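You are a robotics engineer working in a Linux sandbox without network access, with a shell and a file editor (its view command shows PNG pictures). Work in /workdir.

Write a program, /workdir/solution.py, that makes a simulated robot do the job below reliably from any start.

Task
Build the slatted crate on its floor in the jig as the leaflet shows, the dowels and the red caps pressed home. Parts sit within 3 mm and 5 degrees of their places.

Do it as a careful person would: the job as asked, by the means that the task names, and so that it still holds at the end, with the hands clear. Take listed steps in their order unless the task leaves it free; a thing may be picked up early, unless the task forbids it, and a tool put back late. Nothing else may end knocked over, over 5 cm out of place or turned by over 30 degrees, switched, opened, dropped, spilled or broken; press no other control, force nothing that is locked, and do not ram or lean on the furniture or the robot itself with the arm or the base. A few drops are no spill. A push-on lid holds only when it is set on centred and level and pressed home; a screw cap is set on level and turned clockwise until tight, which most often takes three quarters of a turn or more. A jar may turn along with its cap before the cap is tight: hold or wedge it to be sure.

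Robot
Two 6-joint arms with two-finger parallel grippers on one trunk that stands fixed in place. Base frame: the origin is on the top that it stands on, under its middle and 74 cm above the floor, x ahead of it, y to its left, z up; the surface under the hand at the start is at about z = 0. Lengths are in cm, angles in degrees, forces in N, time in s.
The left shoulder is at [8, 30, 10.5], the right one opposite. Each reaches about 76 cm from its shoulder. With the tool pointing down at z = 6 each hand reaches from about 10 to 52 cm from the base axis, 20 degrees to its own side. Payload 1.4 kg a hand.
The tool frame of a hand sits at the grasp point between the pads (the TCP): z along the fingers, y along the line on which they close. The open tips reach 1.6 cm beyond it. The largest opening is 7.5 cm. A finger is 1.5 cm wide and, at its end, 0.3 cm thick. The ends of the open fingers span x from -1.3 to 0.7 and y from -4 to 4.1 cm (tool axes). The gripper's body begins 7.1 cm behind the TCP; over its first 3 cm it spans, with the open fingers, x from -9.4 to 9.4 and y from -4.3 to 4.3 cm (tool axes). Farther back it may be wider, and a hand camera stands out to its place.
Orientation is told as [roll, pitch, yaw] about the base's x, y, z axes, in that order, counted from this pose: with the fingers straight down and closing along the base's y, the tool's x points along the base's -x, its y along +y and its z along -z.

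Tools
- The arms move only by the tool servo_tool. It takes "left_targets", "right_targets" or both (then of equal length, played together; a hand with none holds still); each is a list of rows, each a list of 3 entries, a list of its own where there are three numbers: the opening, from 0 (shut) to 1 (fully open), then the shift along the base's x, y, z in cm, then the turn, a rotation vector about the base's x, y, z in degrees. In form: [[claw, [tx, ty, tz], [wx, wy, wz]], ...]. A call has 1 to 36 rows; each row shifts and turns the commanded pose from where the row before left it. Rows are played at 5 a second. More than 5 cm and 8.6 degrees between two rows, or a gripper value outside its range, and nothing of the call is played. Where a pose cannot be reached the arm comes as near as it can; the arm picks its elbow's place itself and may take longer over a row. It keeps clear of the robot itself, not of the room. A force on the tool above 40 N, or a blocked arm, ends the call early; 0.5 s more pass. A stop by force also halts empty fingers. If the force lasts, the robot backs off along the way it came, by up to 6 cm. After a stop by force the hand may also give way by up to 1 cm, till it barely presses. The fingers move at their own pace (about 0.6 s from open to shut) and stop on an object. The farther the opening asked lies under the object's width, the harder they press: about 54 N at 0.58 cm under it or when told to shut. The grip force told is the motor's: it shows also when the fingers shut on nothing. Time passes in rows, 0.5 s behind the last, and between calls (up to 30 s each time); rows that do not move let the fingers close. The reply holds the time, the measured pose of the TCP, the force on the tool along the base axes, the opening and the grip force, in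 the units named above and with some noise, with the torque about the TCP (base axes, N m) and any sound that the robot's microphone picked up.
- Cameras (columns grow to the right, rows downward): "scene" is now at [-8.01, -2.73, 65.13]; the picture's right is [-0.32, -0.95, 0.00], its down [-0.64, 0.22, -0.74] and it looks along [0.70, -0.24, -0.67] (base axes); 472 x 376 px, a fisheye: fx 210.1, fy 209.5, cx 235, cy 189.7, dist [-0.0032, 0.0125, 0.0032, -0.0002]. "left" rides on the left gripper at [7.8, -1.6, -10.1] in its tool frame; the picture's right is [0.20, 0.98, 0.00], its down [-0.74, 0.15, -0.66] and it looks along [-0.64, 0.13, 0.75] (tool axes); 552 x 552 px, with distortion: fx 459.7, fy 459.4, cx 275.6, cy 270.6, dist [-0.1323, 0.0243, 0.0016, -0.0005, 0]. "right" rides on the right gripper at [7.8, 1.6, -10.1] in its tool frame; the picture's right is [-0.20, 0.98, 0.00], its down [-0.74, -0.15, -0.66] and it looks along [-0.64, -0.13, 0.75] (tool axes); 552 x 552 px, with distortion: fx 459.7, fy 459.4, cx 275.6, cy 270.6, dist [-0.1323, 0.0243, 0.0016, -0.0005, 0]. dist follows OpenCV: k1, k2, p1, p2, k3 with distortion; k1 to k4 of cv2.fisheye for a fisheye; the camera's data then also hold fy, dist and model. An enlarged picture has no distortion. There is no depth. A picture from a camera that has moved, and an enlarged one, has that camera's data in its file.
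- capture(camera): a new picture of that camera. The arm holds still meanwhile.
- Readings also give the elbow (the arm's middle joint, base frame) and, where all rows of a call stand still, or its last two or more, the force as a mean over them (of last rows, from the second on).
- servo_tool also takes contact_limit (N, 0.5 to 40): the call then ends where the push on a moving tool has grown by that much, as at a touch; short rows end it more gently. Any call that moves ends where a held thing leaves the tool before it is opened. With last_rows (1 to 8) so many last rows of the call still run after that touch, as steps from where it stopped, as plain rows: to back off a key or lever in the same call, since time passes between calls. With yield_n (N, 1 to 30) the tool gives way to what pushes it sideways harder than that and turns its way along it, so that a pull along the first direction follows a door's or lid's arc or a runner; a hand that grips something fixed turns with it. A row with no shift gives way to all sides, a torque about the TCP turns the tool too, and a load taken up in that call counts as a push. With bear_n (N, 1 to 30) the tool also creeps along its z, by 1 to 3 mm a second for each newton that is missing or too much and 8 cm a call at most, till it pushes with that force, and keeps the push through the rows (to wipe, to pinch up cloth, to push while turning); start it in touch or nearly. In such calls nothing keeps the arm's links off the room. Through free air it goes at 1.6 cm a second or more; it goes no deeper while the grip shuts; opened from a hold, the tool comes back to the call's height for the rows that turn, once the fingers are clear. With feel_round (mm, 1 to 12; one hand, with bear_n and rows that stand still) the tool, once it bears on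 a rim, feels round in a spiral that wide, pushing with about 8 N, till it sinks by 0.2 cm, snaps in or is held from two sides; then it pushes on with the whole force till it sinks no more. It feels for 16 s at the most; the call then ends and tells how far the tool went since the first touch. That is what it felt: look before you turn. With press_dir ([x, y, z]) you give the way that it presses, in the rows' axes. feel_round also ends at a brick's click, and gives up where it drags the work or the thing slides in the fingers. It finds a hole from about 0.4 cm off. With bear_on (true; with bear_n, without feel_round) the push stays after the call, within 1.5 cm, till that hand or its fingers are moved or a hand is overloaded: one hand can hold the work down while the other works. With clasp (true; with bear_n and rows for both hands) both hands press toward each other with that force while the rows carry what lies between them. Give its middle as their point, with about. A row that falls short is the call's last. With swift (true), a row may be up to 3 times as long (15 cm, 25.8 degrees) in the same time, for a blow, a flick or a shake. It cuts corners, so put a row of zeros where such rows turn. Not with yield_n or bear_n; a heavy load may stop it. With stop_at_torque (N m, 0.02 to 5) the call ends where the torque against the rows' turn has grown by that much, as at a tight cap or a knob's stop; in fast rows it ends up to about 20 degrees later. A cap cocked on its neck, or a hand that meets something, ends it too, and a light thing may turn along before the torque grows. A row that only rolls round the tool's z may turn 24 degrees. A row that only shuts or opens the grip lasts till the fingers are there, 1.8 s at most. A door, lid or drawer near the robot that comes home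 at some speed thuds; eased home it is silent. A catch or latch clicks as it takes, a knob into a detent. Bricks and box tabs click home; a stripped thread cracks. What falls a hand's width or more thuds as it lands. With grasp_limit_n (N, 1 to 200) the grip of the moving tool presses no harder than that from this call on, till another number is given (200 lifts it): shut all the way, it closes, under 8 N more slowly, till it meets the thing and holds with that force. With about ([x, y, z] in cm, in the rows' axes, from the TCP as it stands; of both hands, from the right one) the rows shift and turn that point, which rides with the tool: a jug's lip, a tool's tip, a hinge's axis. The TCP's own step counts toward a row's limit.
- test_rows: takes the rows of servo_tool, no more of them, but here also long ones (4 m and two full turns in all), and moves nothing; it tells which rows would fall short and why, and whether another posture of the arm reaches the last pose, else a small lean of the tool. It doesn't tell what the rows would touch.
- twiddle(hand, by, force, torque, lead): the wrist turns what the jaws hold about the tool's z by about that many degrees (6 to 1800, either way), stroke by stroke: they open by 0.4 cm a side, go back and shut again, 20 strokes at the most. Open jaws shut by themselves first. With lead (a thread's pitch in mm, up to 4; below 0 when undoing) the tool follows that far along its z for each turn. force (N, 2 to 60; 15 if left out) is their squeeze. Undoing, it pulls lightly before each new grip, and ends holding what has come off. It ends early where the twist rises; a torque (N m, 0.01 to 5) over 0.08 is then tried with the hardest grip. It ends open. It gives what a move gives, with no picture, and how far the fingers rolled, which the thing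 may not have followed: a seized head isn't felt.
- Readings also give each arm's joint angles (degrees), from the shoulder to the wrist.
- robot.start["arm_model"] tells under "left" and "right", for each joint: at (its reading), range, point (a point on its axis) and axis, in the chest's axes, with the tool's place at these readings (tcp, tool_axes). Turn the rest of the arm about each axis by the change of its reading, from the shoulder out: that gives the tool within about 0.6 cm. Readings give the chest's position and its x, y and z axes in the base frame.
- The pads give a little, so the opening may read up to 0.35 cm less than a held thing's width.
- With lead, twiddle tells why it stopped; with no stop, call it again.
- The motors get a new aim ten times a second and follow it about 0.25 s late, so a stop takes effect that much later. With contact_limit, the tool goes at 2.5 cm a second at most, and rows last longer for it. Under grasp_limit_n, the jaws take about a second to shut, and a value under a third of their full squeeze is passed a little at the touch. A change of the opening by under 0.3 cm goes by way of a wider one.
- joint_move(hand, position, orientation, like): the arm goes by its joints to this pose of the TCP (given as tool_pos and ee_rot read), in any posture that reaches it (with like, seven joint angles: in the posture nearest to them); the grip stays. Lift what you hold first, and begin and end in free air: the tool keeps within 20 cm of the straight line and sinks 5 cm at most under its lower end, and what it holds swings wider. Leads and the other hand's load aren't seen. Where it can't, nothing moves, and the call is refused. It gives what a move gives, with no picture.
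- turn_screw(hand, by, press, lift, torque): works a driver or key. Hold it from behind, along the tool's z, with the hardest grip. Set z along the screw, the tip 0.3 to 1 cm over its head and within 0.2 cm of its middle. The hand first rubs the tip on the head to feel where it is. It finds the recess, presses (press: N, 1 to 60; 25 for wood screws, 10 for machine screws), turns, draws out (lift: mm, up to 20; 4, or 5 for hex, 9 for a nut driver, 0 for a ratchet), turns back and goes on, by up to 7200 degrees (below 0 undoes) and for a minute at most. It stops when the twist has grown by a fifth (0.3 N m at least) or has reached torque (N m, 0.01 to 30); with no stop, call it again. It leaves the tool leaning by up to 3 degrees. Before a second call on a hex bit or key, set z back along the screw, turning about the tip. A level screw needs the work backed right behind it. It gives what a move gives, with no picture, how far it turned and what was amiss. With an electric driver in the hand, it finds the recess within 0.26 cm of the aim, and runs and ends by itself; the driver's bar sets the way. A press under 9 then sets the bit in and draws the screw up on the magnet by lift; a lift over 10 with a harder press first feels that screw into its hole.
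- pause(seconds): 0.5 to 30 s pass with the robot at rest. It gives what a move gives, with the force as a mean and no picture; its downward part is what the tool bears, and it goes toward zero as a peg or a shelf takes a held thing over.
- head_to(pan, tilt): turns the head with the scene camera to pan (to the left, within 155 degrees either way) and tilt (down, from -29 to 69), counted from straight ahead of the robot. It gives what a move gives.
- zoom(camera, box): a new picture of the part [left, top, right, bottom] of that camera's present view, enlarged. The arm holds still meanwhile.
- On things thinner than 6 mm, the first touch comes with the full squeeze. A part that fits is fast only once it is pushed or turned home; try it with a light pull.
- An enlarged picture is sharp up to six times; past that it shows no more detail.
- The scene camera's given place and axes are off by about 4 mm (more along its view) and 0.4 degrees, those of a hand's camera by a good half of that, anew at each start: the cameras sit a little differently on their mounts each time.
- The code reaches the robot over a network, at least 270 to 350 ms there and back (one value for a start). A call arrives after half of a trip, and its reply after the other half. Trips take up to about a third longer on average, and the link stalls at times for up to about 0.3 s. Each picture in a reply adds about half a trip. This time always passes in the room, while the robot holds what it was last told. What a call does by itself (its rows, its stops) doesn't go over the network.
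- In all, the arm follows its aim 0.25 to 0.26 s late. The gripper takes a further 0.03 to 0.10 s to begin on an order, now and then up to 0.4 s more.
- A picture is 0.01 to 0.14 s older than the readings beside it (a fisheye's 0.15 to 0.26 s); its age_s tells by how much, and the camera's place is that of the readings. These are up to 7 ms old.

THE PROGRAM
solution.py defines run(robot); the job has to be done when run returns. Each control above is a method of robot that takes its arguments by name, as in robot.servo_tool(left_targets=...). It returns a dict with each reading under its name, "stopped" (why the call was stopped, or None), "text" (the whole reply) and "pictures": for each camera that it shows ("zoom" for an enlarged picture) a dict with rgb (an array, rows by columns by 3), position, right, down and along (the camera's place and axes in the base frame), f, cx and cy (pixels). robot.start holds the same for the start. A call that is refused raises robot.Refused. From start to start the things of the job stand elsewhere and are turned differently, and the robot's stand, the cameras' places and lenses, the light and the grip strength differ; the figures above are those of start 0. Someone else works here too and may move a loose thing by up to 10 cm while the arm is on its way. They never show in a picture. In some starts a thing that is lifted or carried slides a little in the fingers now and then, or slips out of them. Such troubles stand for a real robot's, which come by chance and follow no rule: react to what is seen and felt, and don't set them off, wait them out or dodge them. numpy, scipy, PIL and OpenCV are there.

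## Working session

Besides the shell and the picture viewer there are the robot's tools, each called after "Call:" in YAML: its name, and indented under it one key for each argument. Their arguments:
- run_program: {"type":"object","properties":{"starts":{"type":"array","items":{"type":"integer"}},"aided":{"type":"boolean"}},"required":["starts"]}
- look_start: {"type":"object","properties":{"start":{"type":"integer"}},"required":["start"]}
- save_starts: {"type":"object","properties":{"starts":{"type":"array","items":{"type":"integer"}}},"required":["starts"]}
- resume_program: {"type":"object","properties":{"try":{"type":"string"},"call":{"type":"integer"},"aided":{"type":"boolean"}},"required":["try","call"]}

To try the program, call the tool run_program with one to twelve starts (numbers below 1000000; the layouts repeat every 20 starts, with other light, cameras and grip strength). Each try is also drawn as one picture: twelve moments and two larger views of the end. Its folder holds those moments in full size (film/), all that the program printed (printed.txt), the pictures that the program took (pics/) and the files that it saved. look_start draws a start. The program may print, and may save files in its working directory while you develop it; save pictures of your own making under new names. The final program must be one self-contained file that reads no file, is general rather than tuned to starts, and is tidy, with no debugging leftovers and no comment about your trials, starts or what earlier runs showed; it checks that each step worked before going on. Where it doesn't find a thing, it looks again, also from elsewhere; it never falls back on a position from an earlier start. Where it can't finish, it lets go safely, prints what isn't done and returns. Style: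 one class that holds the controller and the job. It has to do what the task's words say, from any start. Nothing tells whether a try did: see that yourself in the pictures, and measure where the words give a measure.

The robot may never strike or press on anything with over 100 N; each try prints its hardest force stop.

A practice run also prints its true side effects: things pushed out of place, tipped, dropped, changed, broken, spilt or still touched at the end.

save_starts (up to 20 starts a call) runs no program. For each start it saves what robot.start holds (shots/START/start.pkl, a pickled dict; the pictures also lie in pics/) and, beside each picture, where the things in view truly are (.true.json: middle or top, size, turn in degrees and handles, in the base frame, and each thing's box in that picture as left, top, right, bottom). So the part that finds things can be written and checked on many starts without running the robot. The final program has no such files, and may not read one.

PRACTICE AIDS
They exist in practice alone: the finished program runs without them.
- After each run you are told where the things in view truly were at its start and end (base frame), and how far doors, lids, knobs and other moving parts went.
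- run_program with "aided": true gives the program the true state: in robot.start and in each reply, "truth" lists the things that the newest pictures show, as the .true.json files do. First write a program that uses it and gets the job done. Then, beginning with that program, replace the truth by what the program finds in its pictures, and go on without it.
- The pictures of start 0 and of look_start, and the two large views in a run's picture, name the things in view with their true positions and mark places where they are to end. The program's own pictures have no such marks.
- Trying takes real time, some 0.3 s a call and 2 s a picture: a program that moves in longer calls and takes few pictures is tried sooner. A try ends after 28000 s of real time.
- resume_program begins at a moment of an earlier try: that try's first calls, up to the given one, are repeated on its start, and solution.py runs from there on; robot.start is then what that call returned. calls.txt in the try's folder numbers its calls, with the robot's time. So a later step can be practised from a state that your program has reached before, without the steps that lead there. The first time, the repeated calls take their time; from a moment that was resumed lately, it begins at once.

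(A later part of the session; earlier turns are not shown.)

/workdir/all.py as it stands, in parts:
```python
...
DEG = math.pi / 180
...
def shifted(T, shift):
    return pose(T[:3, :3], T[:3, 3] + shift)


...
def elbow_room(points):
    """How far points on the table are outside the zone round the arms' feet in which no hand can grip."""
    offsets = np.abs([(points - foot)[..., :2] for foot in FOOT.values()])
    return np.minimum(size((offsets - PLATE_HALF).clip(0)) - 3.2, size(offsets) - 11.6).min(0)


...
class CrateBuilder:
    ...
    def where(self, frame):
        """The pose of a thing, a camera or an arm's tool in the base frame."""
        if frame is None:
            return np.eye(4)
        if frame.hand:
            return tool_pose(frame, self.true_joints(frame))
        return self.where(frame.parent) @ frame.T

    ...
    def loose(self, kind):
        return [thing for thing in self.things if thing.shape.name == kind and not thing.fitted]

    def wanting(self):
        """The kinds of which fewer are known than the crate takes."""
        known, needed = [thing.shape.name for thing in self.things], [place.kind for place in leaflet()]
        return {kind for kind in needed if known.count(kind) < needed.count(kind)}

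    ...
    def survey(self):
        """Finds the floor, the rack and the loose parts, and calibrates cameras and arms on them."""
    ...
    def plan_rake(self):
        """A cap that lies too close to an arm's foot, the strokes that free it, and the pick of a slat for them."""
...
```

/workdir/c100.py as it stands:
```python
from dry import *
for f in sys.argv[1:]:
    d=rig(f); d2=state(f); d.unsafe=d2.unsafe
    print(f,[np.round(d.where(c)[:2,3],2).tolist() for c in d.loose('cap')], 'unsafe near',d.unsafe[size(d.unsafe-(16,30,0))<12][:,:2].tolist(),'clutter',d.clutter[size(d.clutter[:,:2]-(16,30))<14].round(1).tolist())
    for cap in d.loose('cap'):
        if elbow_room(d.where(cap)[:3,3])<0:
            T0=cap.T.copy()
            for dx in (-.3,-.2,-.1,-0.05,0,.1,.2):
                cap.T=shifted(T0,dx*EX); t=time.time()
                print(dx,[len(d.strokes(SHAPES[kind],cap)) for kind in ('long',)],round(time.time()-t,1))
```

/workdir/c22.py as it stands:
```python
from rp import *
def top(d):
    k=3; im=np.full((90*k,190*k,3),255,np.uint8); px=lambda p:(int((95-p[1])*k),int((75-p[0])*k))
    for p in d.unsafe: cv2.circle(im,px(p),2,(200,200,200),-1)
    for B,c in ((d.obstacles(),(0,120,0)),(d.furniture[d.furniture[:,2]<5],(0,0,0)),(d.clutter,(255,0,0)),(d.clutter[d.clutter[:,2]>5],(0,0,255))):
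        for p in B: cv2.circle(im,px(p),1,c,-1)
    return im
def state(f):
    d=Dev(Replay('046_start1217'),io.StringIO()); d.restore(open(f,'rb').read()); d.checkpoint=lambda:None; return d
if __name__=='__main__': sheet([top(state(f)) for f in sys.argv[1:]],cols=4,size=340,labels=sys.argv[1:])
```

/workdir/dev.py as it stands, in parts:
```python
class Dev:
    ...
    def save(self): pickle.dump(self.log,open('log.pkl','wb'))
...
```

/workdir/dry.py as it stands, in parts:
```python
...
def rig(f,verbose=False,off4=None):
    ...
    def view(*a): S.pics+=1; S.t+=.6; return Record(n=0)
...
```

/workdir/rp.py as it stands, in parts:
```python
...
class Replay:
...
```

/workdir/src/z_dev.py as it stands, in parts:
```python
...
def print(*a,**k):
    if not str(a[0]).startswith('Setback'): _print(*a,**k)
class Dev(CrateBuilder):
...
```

```bash
cd /workdir && python - <<'EOF'
import re
for run in ('045_start1209','045_start1213'):
    L=[l.split() for l in open(f'/workdir/runs/{run}/calls.txt') if re.match(r'\d+ ',l)]
    t=0;o=[]
    for l in L:
        dt=float(l[1])-t; t=float(l[1])
        if dt>9.5 or (l[3]!='servo_tool' and dt>5): o.append(f'{l[0]}:{l[3][0]}{dt:.0f}')
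    print(run,' '.join(o))
L=[l.split() for l in open(f'/workdir/runs/045_start1209/calls.txt') if re.match(r'\d+ ',l)]
print(''.join(l[3][0]+(f'[{l[0]}:{float(l[1]):.0f}]' if int(l[0])%40==0 else '') for l in L))
L=[l.split() for l in open(f'/workdir/runs/046_start1209/calls.txt') if re.match(r'\d+ ',l)]
print(''.join(l[3][0]+(f'[{l[0]}:{float(l[1]):.0f}]' if int(l[0])%40==0 else '') for l in L))
EOF
cat > c101.py <<'EOF'
from dry import *
f=sys.argv[1]
for dx,dy,o4 in ((0,0,None),(-.2,0,None),(0,.2,None),(0,-.2,None),(0,0,-1),(0,0,1)):
    d=rig(f); a=d.arms['left']
    if o4: d=rig(f,off4=d.state[a.at.start+3]/DEG+o4); a=d.arms['left']
    cap=[c for c in d.loose('cap') if elbow_room(d.where(c)[:3,3])<0][0]
    cap.T=shifted(cap.T,(dx,dy,0)); t=time.time(); w=d.plan_rake()
    print(dx,dy,o4,np.round(a.offset/DEG,1),w and (len(w[1]),w[2].cost),round(time.time()-t),flush=True)
EOF
python c101.py keep/s1209.pkl
```

```text
045_start1209 35:s11 77:s10 83:s10 485:s10
045_start1213 33:s10 75:s10 81:s10
csscsshczzzhczzzzhczzzzhczzzhczhczsshczz[40:62]zzscscscscscscssshczzzzscscscscscscsssch[80:161]czsssscscsssssssschczssscczsssssscczssss[120:246]sscsssssscczsssszccssscscssssssczssscczs[160:326]cczscssssscczssssszccsssczscscssssczsssc[200:401]czsssssscczsssssscssssscczsssszccssschcz[240:461]hczsshczscssscscsssschczssscczssssscczss[280:552]ccczsssszccssscscssssssssssczsssssszcscs[320:622]csssczsssscczssssscczscssssscczssssssccz[360:686]ssscczssssszccsscscsssczssscczsscczsscss[400:760]scczsssscczssssszccttttttsstttscscsssscz[440:821]ssscczsssssscczssssscscczsscczssssszcctt[480:887]ttttssscscssssczsssscczssscczssssscssscc[520:965]zsssscczssssszccttttttttttttscscssssczss[560:1028]cczscczssscsscczssscczssssszccscscsssczs[600:1093]sscczsssssscczssscscczsscczssssszccscscs[640:1152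]ssczsscczsssscczscscczssscczssssszccscsc[680:1212]sssscscsssscssscscsssczssscczssscczscscc[720:1295]zsssscczssssszccscscsssczscczsssssscczss[760:1358]ssscczsssscssscczsscczssssszccscscssssss[800:1415]ssczsscczssscczssscscczscczssssszccssssc[840:1485]scsssczssscczsscczscscczscczssssszccsssc[880:1564]scssssczssscczsssssscczscssssscczssscczs[920:1628]sssszcctttsstttscscsssssczssscczsscczssc[960:1700]ssscczssszccssscscssssczssscczsssssscczs[1000:1775]sscsssssssscczssssssszccscscsssczsscczss[1040:1838]sssscczssssscsscczssszcczzzzzzzzzzzzzzzs[1080:1881]ss
csscsshczzzhczzzzhczzzzhczzzhczhczsshczz[40:60]zzscscscscscscssshczzzzscscscscscscsssch[80:157]czscscssscttttttsczsssscsssscsc
0 0 None [-0.5  0.3  0.2  1.4 -3.3 -2.7] (20, np.float64(6.4955741202299615)) 3
-0.2 0 None [-0.5  0.3  0.2  1.4 -3.3 -2.7] (20, np.float64(6.60252048112813)) 3
0 0.2 None [-0.5  0.3  0.2  1.4 -3.3 -2.7] (20, np.float64(6.042970727711068)) 3
0 -0.2 None [-0.5  0.3  0.2  1.4 -3.3 -2.7] (14, np.float64(6.830703433792656)) 3
0 0 -1 [-0.5  0.3  0.2  0.4 -3.3 -2.7] (20, np.float64(6.4955741202299615)) 3
0 0 1 [-0.5  0.3  0.2  2.4 -3.3 -2.7] (20, np.float64(6.4955741202299615)) 3
```

```bash
cd /workdir && grep -n "def chart_clutter" -A48 src/d_map.py; grep -n "def shows_table" -A12 src/*.py; grep -n "def add_to_chart" -A36 src/d_map.py; grep -n "def obstacles" -A12 src/*.py; grep -n "def glide" -A28 src/l_move.py; grep -n "def travel" -A16 src/l_move.py; grep -n "^FINGER_SOLID" -A10 src/a_geo.py; python c22.py keep/s1209.pkl keep/s1229.pkl keep/s1217.pkl keep/s1206.pkl; python c100.py keep/s1217.pkl keep/s1206.pkl
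```

```text
197:def chart_clutter(chart):
198-    """Low balls on what lies on the table or borders it."""
199-    table = has_colour(chart.barest, "table")
200-    other = cv2.erode((~np.isnan(chart.barest[..., 0]) & ~table).astype(np.uint8), disc(0.6))[::8, ::8] > 0
201-    other &= ndimage.distance_transform_edt(~table[::8, ::8]) < 9
202-    return balls_at(cell_points(8 * np.argwhere(other), 2.8), 0.8)
203-
204-
205-def chart_backdrop(chart, nearest):
206-    """Balls on what ends the table beyond this x: leaflets that stand leaning back, and the wall behind them."""
207-    other = ~np.isnan(chart.tint[..., 0]) & ~has_colour(chart.tint, "table")
208-    other = cv2.morphologyEx(other.astype(np.uint8), cv2.MORPH_CLOSE, disc(0.6))
209-    first, run = round((nearest - CHART_LOW[0]) / CELL), round(4 / CELL)
210-    columns = np.pad(other[first:, ::13], ((0, run), (0, 0)), constant_values=1)
211-    ends = first + sliding_window_view(columns, run, axis=0).all(2).argmax(0)
212-    fronts = cell_points(np.c_[ndimage.grey_opening(ends, 5), 13 * np.arange(len(ends))]) + 2 * EX
213-    wall = np.percentile(fronts[:, 0], 85)
214-    slope = lattice((0, 0, 0), (16, 0, 24), 2.0)
215-    slope = slope[slope[:, 0] + slope[:, 2] / 2 < 16] @ [[1, 0, 0], [0, 1, 0], [0.5, 0, 1]]
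216-    sheets = (fronts[:, None] + slope).reshape(-1, 3)
217-    return np.r_[balls_at(sheets[sheets[:, 0] < wall - 1], 1.0),
218-                 balls_at(lattice((wall + 2.2, -90, 0), (wall + 2.2, 90, 51), 3.0), 2.5)]
219-
220-
221-# ---------------------------------------------------------------- parts that have fallen
222-
223-def shows_table(view, points):
224-    """How many of these points of a part show the bare table instead."""
225-    uv = project(view, points)
226-    shown = in_frame(view, uv) & ~hidden(view.screen, view.T[:3, 3], points, 0.3)
227-    rgb = cv2.GaussianBlur(view.rgb, (0, 0), 2.0)[tuple(np.round(uv[shown]).astype(int).T[::-1])]
228-    tints = tint_off_table(view, rgb)
229-    return (has_colour(tints, "table") & (tints[:, 2] < 0.3)).sum()
230-
231-
232-def colour_votes(view, colour, points, solids, similar, covered):
233-    """For each point: 1 if it shows this colour where nothing similar was, -2 if it shows another, else about 0."""
234-    eye, uv = view.T[:3, 3], project(view, points)
235-    shown = in_frame(view, uv)
236-    shown[shown] = ~hidden(np.r_[view.screen, solids], eye, points[shown])
237-    mask = has_colour(tint_off_table(view, cv2.GaussianBlur(view.rgb, (0, 0), 1.0)), colour)
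238-    coloured = shown.copy()
239-    coloured[shown] = mask[tuple(np.round(uv[shown]).astype(int).T[::-1])]
240-    rays = points[coloured] - eye
241-    behind = eye - rays * eye[2] / np.minimum(rays[:, 2:], -1)
242-    bare = covered.query(behind[:, :2].clip((-4, -90), (66, 90)))[0] > 1.5
243-    votes = -2.0 * shown
244-    votes[coloured] = 0.15 + 0.85 * ((bare | hidden(solids, eye, behind)) & ~hidden(similar, eye, behind))
245-    return votes
src/d_map.py:223:def shows_table(view, points):
src/d_map.py-224-    """How many of these points of a part show the bare table instead."""
src/d_map.py-225-    uv = project(view, points)
src/d_map.py-226-    shown = in_frame(view, uv) & ~hidden(view.screen, view.T[:3, 3], points, 0.3)
src/d_map.py-227-    rgb = cv2.GaussianBlur(view.rgb, (0, 0), 2.0)[tuple(np.round(uv[shown]).astype(int).T[::-1])]
src/d_map.py-228-    tints = tint_off_table(view, rgb)
src/d_map.py-229-    return (has_colour(tints, "table") & (tints[:, 2] < 0.3)).sum()
src/d_map.py-230-
src/d_map.py-231-
src/d_map.py-232-def colour_votes(view, colour, points, solids, similar, covered):
src/d_map.py-233-    """For each point: 1 if it shows this colour where nothing similar was, -2 if it shows another, else about 0."""
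src/d_map.py-234-    eye, uv = view.T[:3, 3], project(view, points)
src/d_map.py-235-    shown = in_frame(view, uv)
99:def add_to_chart(chart, view, screen=()):
100-    """Enters what a picture shows, leaving out what the robot or the screen hides."""
101-    eye = view.T[:3, 3]
102-    coarse = np.stack(np.mgrid[:len(chart.holes):4, :len(chart.holes[0]):4], -1)
103-    points = cell_points(coarse + 1.5, SLAT_THICK)
104-    shown = in_frame(view, project(view, points), 6) & (unit(eye - points)[..., 2] > 0.45)
105-    shown[shown] = ~hidden(np.concatenate([view.screen, *screen]), eye, points[shown], 0.4)
106-    if not shown.any():
107-        return
108-    (a, b), (c, d) = coarse[shown].min(0), coarse[shown].max(0) + 4
109-    cells = np.stack(np.mgrid[a:c, b:d], -1)
110-    shown = shown.repeat(4, 0).repeat(4, 1)[a:c, b:d]
111-    rgb = sample(view.rgb, project(view, cell_points(cells, SLAT_THICK))).astype(np.float32)
112-    tints = tint_off_table(view, cv2.GaussianBlur(rgb, (0, 0), 1.0))
113-    barer = shown & ~(size(chart.barest[a:c, b:d, :2]) < size(tints[..., :2]))
114-    glare = has_colour(tints, "table") & (tints[..., 2] > 0.2) & has_colour(chart.tint[a:c, b:d], "wood")
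115-    chart.tint[a:c, b:d][shown & ~glare], chart.barest[a:c, b:d][barer] = tints[shown & ~glare], tints[barer]
116-    chart.holes[a:c, b:d] = np.maximum(chart.holes[a:c, b:d], hole_score(rgb.mean(2)) * shown)
117-
118-
119-def add_rods(chart, view):
120-    """Enters where a picture may show a dowel that stands in the rack."""
121-    feet = cell_points(np.stack(np.mgrid[:len(chart.holes):2, :len(chart.holes[0]):2], -1) + 0.5)
122-    shown = in_frame(view, project(view, feet + 9 * EZ)) & (unit(view.T[:3, 3] - feet - 13 * EZ)[..., 2] > 0.25)
123-    score = np.zeros(shown.shape)
124-    score[shown] = rod_score(view, feet[shown])
125-    chart.rods += cv2.dilate(score.repeat(2, 0).repeat(2, 1), disc(0.5))
126-    view.cache.clear()
127-
128-
129-def chart_holes(chart):
130-    peaks = (chart.holes == cv2.dilate(chart.holes, disc(1.0))) & (chart.holes > 0.74)
131-    return cell_points(np.argwhere(peaks))
132-
133-
134-def chart_bars(chart, kinds):
135-    """Likely bars of these kinds as (kind, pose), the likeliest first: a hole at the end of a strip of one colour."""
src/l_move.py:140:    def obstacles(self, *without):
src/l_move.py-141-        """Balls on everything that stands on the table, but for these things and what the hands hold."""
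src/l_move.py-142-        standing = [thing for thing in self.things
src/l_move.py-143-                    if not any(thing is other for other in (*without, *(arm.load for arm in self.arms.values())))]
src/l_move.py-144-        parts = [carry_balls(self.where(thing), thing.shape.balls) for thing in standing]
src/l_move.py-145-        return np.concatenate(parts + [self.furniture, self.clutter])
src/l_move.py-146-
src/l_move.py-147-    def room(self, arm, q, gap, balls, load=None):
src/l_move.py-148-        """The least clearance of an arm and its load; parts far from the fingertips count as bigger."""
src/l_move.py-149-        links = body_poses(arm, q)
src/l_move.py-150-        tool, body = links[6], gripper(arm.hand, round(gap, 1))
src/l_move.py-151-        own = np.r_[own_balls(links), self.parked_balls[OTHER[arm.hand]]]
src/l_move.py-152-        offset = balls[:, :3] - carry(tool, (0, 0, -7))
72:    def glide(self, arm, T, pace=1.0, learn=0.3):
73-        """Moves the tool straight to a pose, by about this many cm a row, easing in at the end."""
74-        poses = straight(self.where(arm), T, pace, 3 * pace * DEG)
75-        if len(poses) > 1 and pace > 0.5:
76-            poses[-1:] = straight(poses[-2], T, pace / 2.5)
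77-        path = [joints_for(arm, U) for U in poses]
78-        if any(q is None or joint_room(arm, q) < -2.5 * DEG for q in path):
79-            raise RuntimeError(f"the {arm.hand} arm can't get there")
80-        self.follow(arm, [eased(arm, q) for q in path], learn)
81-
82-    def nudge(self, arm, point, target, learn=0.4):
83-        """Takes a point of the tool frame to a target close by. The soft wrist rests; the stiff joints do it."""
84-        q = self.true_joints(arm)
85-        rows = int(size(target - carry(self.where(arm), point)) / 0.3) + 1
86-        self.follow(arm, np.linspace(q, reaching(arm, q, point, target), rows + 1)[1:], learn)
87-
88-    def settle(self, arm, point, target, tolerance=0.045):
89-        for _ in range(5):
90-            if size((target - carry(self.where(arm), point)) * [1, 1, 0.4]) < tolerance:
91-                break
92-            self.nudge(arm, point, target)
93-
94-    def travel(self, arm, goal, opening=None):
95-        """Goes to joint angles by a path that is clear of everything, if need be after parking the other arm."""
96-        opening = arm.opening if opening is None else opening
97-        self.make_way(arm, [goal])
98-        for margin, guesses in ((2.0, 15), (1.4, 30), (1.3, 60), (0.7, 100)):
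99-            if guesses > 30 and goal is not PARKED:
100-                self.park(self.arms[OTHER[arm.hand]])
94:    def travel(self, arm, goal, opening=None):
95-        """Goes to joint angles by a path that is clear of everything, if need be after parking the other arm."""
96-        opening = arm.opening if opening is None else opening
97-        self.make_way(arm, [goal])
98-        for margin, guesses in ((2.0, 15), (1.4, 30), (1.3, 60), (0.7, 100)):
99-            if guesses > 30 and goal is not PARKED:
100-                self.park(self.arms[OTHER[arm.hand]])
101-            stations = self.route(arm, goal, arm.gap if arm.load else max(arm.gap, opening), margin, guesses)
102-            if stations is not None:
103-                return self.go_along(arm, stations, opening)
104-        raise RuntimeError(f"there is no clear path for the {arm.hand} arm")
105-
106-    def go_along(self, arm, stations, opening):
107-        """Goes from one set of joint angles to the next, slowly at the bends."""
108-        path = np.concatenate([*np.linspace(stations[:-1], stations[1:], 30, endpoint=False, axis=1), stations[-1:]])
109-        poses = np.array([tool_pose(arm, q) for q in path])
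110-        steps = np.array([as_step(inverse(A) @ B) for A, B in zip(poses, poses[1:])])
210:FINGER_SOLID = np.r_[
211-    block((-7.5, 0, -0.5), (0.65, 0.6, 1.65), ((-0.7, 0, 1.65), (-1, 0, 0.89)), ((0, 0.28, 1.65), (0, 1, 0.15))),
212-    block((-7.5, 0, -6.3), (0.65, 2, -0.5), ((-0.7, 0, 1.65), (-1, 0, 0.89)), ((0, 0.6, -0.5), (0, 1, 0.29))),
213-    block((-9.8, 0, -6.3), (-4.5, 2, -3.2), ((-5, 0, -3.2), (-0.38, 0, 1))),
214-]
215-
216-
217-def link_poses(arm, q):
218-    """The frames behind each of the six joints, then the tool's."""
219-    side = SIDE[arm.hand]
220-    steps = [
keep/s1217.pkl [[14.06, 21.23], [21.01, 28.59], [21.62, 22.15], [19.07, 36.21]] unsafe near [] clutter []
keep/s1206.pkl [[48.48, 0.17], [8.81, 7.9], [16.59, 22.9], [20.61, 28.43]] unsafe near [] clutter []
```

View /workdir/v/a.png

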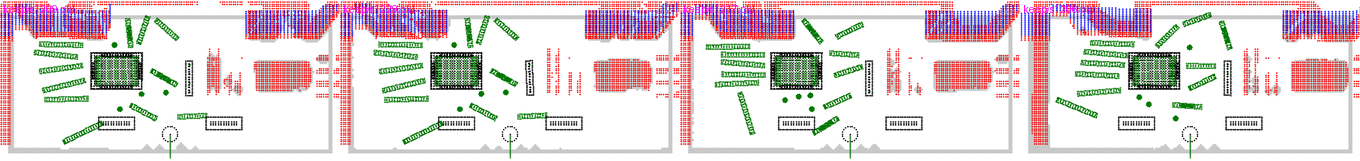

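```bash
cd /workdir && cat rp.py; grep -n "def chart_caps" -A14 src/d_map.py; grep -n "^CHART_LOW" src/d_map.py; grep -n "    def sight(" -A48 src/k_model.py; cat > c102.py <<'EOF'
from rp import *
run=sys.argv[1]
d=Dev(Replay(run),io.StringIO()); d.checkpoint=lambda:None
tp=d.try_part
def try_part(view,kind,T,camera):
    n=len(d.things); k=len(view.fits); w=kind in d.wanting(); tp(view,kind,T,camera)
    if kind=='cap': print(d.n,view.name,'want' if w else '-',T[:2,3].round(1),len(d.things)>n,[(round(f.support,2),len(f.marks)) for t,Y,f,s in view.fits[k:]])
d.try_part=try_part
d.survey()
print([(t.shape.name[0],d.where(t)[:2,3].round().tolist(),t.sightings,t.missed) for t in d.things if t.shape.name!='dowel'])
EOF
python c102.py 046_start1209 > o1.txt 2>&1 & python c102.py 046_start1229 > o2.txt 2>&1; wait; tail -40 o1.txt o2.txt 2>/dev/null || (tail -n 30 o1.txt; tail -n 30 o2.txt)
```

```text
from lib2 import *
import io
exec(compile(open('/workdir/src/z_dev.py').read(),'/workdir/src/z_dev.py','exec'))
class End(BaseException): pass
class Replay:
    class Refused(Exception): pass
    def __init__(s,name):
        s.d=rundir(name); s.L=pickle.load(open(s.d+'/log.pkl','rb')); s.fs=picfiles(s.d); s.k=0; s.p=0; s.stop=1e9
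        s.start=dict(s.L[0][3]); s.start['pictures']={c:loadpic(f) for c in ('scene','left','right') for f in glob.glob(s.d+f'/pics/000_{c}.png')}
    def __getattr__(s,control):
        def f(**kw):
            if s.k+1>=len(s.L) or s.k>=s.stop or s.L[s.k+1][1]!=control: raise End(s.k,control)
            s.k+=1; r=dict(s.L[s.k][3]); P={}
            for c,p in r['pictures'].items(): P[c]={**p,'rgb':np.array(Image.open(s.fs[s.p]).convert('RGB'))}; s.p+=1
            r['pictures']=P; return r
        return f
def truth(s):
    th={}
    for f in glob.glob(f'/workdir/shots/{s}/pics/*true.json'):
        for t in json.load(open(f))['things']: th[(t['name'],tuple(t['centre']))]=t
    return list(th.values())
def replay(name,stop=1e9,keep=True,out=None):
    r=Replay(name); r.stop=stop; d=Dev(r,out or io.StringIO()); d.checkpoint=lambda:None; V=[]; ad=d.adopt
    def adopt(*a):
        v=ad(*a)
        if keep: V.append(v)
        return v
    d.adopt=adopt
    try: d.build()
    except (End,RuntimeError) as e: print('end',repr(e))
    return d,V
def render(chart):
    t=np.nan_to_num(chart.tint,nan=-9); im=np.full(t.shape[:2]+(3,),255,np.uint8)
    for c,col in (('table',(70,90,160)),('paper',(200,200,200)),('brown',(120,60,10)),('wood',(230,200,120)),('green',(0,160,0)),('red',(255,0,0))): im[has_colour(t,c)]=col
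    im[t[...,0]==-9]=0
    for h in chart_holes(chart): cv2.circle(im,tuple(int(x) for x in ((h[:2]-CHART_LOW)/CELL)[::-1]),4,(255,0,255),2)
    return im[::-1,::-1]
172:def chart_caps(chart):
173-    """The caps, as (kind, pose): red patches of their size with the table round them."""
174-    found = []
175-    for points in blobs(has_colour(chart.tint, "red"), 1.0):
176-        centre = points.mean(0)
177-        around = has_colour(read_chart(chart.tint, centre + 2.9 * circle(24)), "table").mean()
178-        if 1.8 < len(points) * CELL ** 2 < 12 and size(points - centre).max() < 2.7 and around > 0.3:
179-            found.append(("cap", pose(p=centre)))
180-    return found
181-
182-
183-def chart_rack(chart):
184-    """The likeliest pose of the rack: four rods in a row."""
185-    rods = cv2.GaussianBlur(chart.rods, (0, 0), 2)
186-    peaks = cell_points(np.argwhere((rods == cv2.dilate(rods, disc(1.5))) & (rods > 0.2)))
7:CHART_LOW, CHART_HIGH = np.array([-15.0, -99]), np.array([75.0, 99])
222:    def sight(self, view, thing, need=0.25):
223-        """Corrects the model by what a picture shows of a thing.
224-
225-        Returns the fit if it was seen, False if it is missing, None if the picture can't tell.
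226-        """
227-        self.attend(view)
228-        Y, H, covariance = self.relation(thing, view.camera)
229-        if not in_frame(view, pixels(view, carry(Y, thing.shape.balls[::5, :3]))).any():
230-            return None
231-        screen = placed(np.r_[view.screen, self.solids(0.11, thing)], inverse(self.where(view.camera)))
232-
233-        def marks_at(Y):
234-            eye = inverse(Y)[:3, 3]
235-            marks = shown_marks(view, Y, outline(thing.shape, eye, view.focal[0]), screen)
236-            return marks[~hidden(thing.shape.solid, eye, marks[:, :3], -0.03)] if thing.shape.edges else marks
237-
238-        fit = fit_outline(view, Y, covariance, marks_at)
239-        if fit is None:
240-            return None
241-        seen = fit.support > need + 2 / len(fit.marks) and fit.surprise < 30
242-        seen = seen and (thing.fitted or ends_agree(thing.shape, fit))
243-        if seen:
244-            self.correct(fit, H)
245-            self.update_view(view)
246-        view.fits.append((thing, Y, Record(step=fit.step, marks=fit.marks[:, :3].astype(np.float16), hits=fit.hits.astype(np.float16), support=fit.support, surprise=fit.surprise), seen))  #DEV
247-        in_hand = thing.parent is view.camera.parent
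248-        return fit if seen else False if len(fit.marks) > 28 or in_hand else None
249-
250-    def adopt_likeliest(self, thing, views, suppose, hurdles):
251-        """Adopts that supposition under which the pictures show a thing best, over its hurdle; True if they do."""
252-        def worth(supposition):
253-            suppose(supposition)
254-            fits = [self.sight(view, thing, hurdles[supposition]) for view in views]
255-            return sum((fit.hits - hurdles[supposition]).sum() for fit in fits if fit)
256-
257-        worths = {}
258-        for supposition in hurdles:
259-            with self.supposing():
260-                worths[supposition] = worth(supposition) - 50 * hurdles[supposition]
261-        self.say("  likeliest", [(key, round(worths[key])) for key in sorted(worths, key=worths.get)[:-6:-1]])  #DEV
262-        return worth(max(worths, key=worths.get)) > 4
263-
264-    def update_view(self, view):
265-        T = self.where(view.camera)
266-        if view.camera.parent.hand:
267-            view.screen = placed(view.screen, T @ inverse(view.T))
268-        view.T = T
269-
270-    def register(self, view):
34 scene - [49.1 30.6] False []
34 scene - [14.  27.2] False []
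34 scene - [22.1 15.7] False []
34 scene - [22.8  2.2] False []
34 scene - [49.1 30.6] False []
34 scene - [14.  27.2] False []
34 scene - [22.1 15.7] False []
34 scene - [22.8  2.2] False []
34 scene - [49.1 30.6] False []
34 scene - [14.  27.2] False []
34 scene - [22.1 15.7] False []
34 scene - [22.8  2.2] False []
34 scene - [49.1 30.6] False []
34 scene - [14.  27.2] False []
34 scene - [22.1 15.7] False []
34 scene - [22.8  2.2] False []
34 scene - [49.1 30.6] False []
42 scene - [14.  27.2] False []
42 scene - [22.1 15.7] False []
42 scene - [22.8  2.2] False []
42 scene - [49.1 30.6] False []
42 scene - [14.  27.2] False []
42 scene - [22.1 15.7] False []
42 scene - [22.8  2.2] False []
42 scene - [49.1 30.6] False []
42 scene - [14.  27.2] False []
42 scene - [22.1 15.7] False []
42 scene - [22.8  2.2] False []
42 scene - [49.1 30.6] False []
[('f', [35.0, 30.0], 0, 0), ('s', [59.0, 2.0], 6, 0), ('s', [58.0, 15.0], 6, 0), ('h', [57.0, 23.0], 4, 0), ('c', [50.0, 31.0], 4, 0), ('h', [32.0, 3.0], 8, 0), ('c', [22.0, 16.0], 6, 0), ('c', [23.0, 2.0], 6, 0), ('g', [44.0, 64.0], 6, 0), ('l', [37.0, 61.0], 5, 0), ('l', [50.0, 61.0], 7, 0), ('s', [12.0, 15.0], 4, 0), ('c', [14.0, 28.0], 2, 0), ('s', [10.0, -13.0], 5, 0), ('l', [27.0, 59.0], 4, 0), ('l', [20.0, 58.0], 8, 0), ('g', [1.0, 49.0], 1, 0)]
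46 left want [49.1 30.9] False []
48 left want [22.2 15.8] False []
48 left want [22.9  2.2] False []
48 left want [49.1 30.9] False []
50 left want [22.2 15.8] False []
50 left want [22.9  2.2] False []
50 left want [49.3 30.8] False []
52 left want [22.2 15.8] False []
52 left want [22.9  2.2] False []
52 left want [49.3 30.8] False []
61 scene want [22.2 15.8] False []
61 scene want [22.9  2.2] False []
61 scene want [49.3 30.8] False []
61 scene want [22.2 15.8] False []
61 scene want [22.9  2.2] False []
61 scene want [49.3 30.8] False []
61 scene want [22.2 15.8] False []
61 scene want [22.9  2.2] False []
61 scene want [49.3 30.8] False []
61 scene want [22.2 15.8] False []
61 scene want [22.9  2.2] False []
61 scene want [49.3 30.8] False []
63 right want [22.2 15.8] False []
63 right want [22.9  2.2] False []
63 right want [49.3 30.8] False []
65 right want [14.1 26.9] True [(np.float64(0.85), 44)]
65 right - [22.2 15.8] False []
65 right - [22.9  2.2] False []
65 right - [49.3 30.8] False []
[('f', [35.0, 30.0], 0, 0), ('s', [58.0, 15.0], 7, 0), ('s', [59.0, 2.0], 7, 0), ('h', [57.0, 23.0], 6, 0), ('c', [50.0, 31.0], 5, 0), ('h', [32.0, 3.0], 9, 0), ('c', [23.0, 16.0], 7, 0), ('c', [23.0, 2.0], 6, 0), ('g', [44.0, 64.0], 6, 0), ('l', [37.0, 61.0], 5, 0), ('l', [50.0, 61.0], 6, 0), ('l', [27.0, 59.0], 6, 0), ('s', [12.0, 15.0], 5, 0), ('s', [10.0, -13.0], 6, 0), ('l', [19.0, 58.0], 8, 0), ('g', [1.0, 49.0], 1, 0), ('c', [14.0, 28.0], 2, 0)]
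```

```bash
cd /workdir; grep -v 'False \[\]' o1.txt | cut -c1-150; grep -v 'False \[\]' o2.txt | cut -c1-150; cat o1.txt o2.txt | grep -o '\[[-0-9. ]*\] [TF]' | sed 's/\.[0-9]*//g' | sort | uniq -c; python - <<'EOF'
from PIL import Image
a=Image.open('/workdir/runs/045_start1209/film.png'); 
W=Image.new('RGB',(1280,800))
for k,(x,y) in enumerate(((320,0),(960,0),(0,200),(320,200))):
    W.paste(a.crop((x+40,y+50,x+240,y+175)).resize((640,400),Image.LANCZOS),(k%2*640,k//2*400))
W.save('/workdir/v/b.png')
EOF
```

```text
34 scene want [49.1 30.5] True [(np.float64(0.77), 44)]
34 scene want [22.1 15.7] True [(np.float64(0.78), 42)]
34 scene want [22.8  2.2] True [(np.float64(0.85), 42)]
34 scene want [14.  27.2] True [(np.float64(0.77), 25)]
[('f', [35.0, 30.0], 0, 0), ('s', [59.0, 2.0], 6, 0), ('s', [58.0, 15.0], 6, 0), ('h', [57.0, 23.0], 4, 0), ('c', [50.0, 31.0], 4, 0), ('h', [32.0, 3.
32 scene want [49.2 30.8] True [(np.float64(0.84), 44)]
32 scene want [22.1 15.7] True [(np.float64(0.85), 42)]
32 scene want [22.9  2.2] True [(np.float64(0.85), 42)]
65 right want [14.1 26.9] True [(np.float64(0.85), 44)]
[('f', [35.0, 30.0], 0, 0), ('s', [58.0, 15.0], 7, 0), ('s', [59.0, 2.0], 7, 0), ('h', [57.0, 23.0], 6, 0), ('c', [50.0, 31.0], 5, 0), ('h', [32.0, 3.
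      8 [14  27] F
      1 [14  27] T
      1 [14 26] T
     35 [22  2] F
      2 [22  2] T
     35 [22 15] F
      2 [22 15] T
     37 [49 30] F
      2 [49 30] T
```

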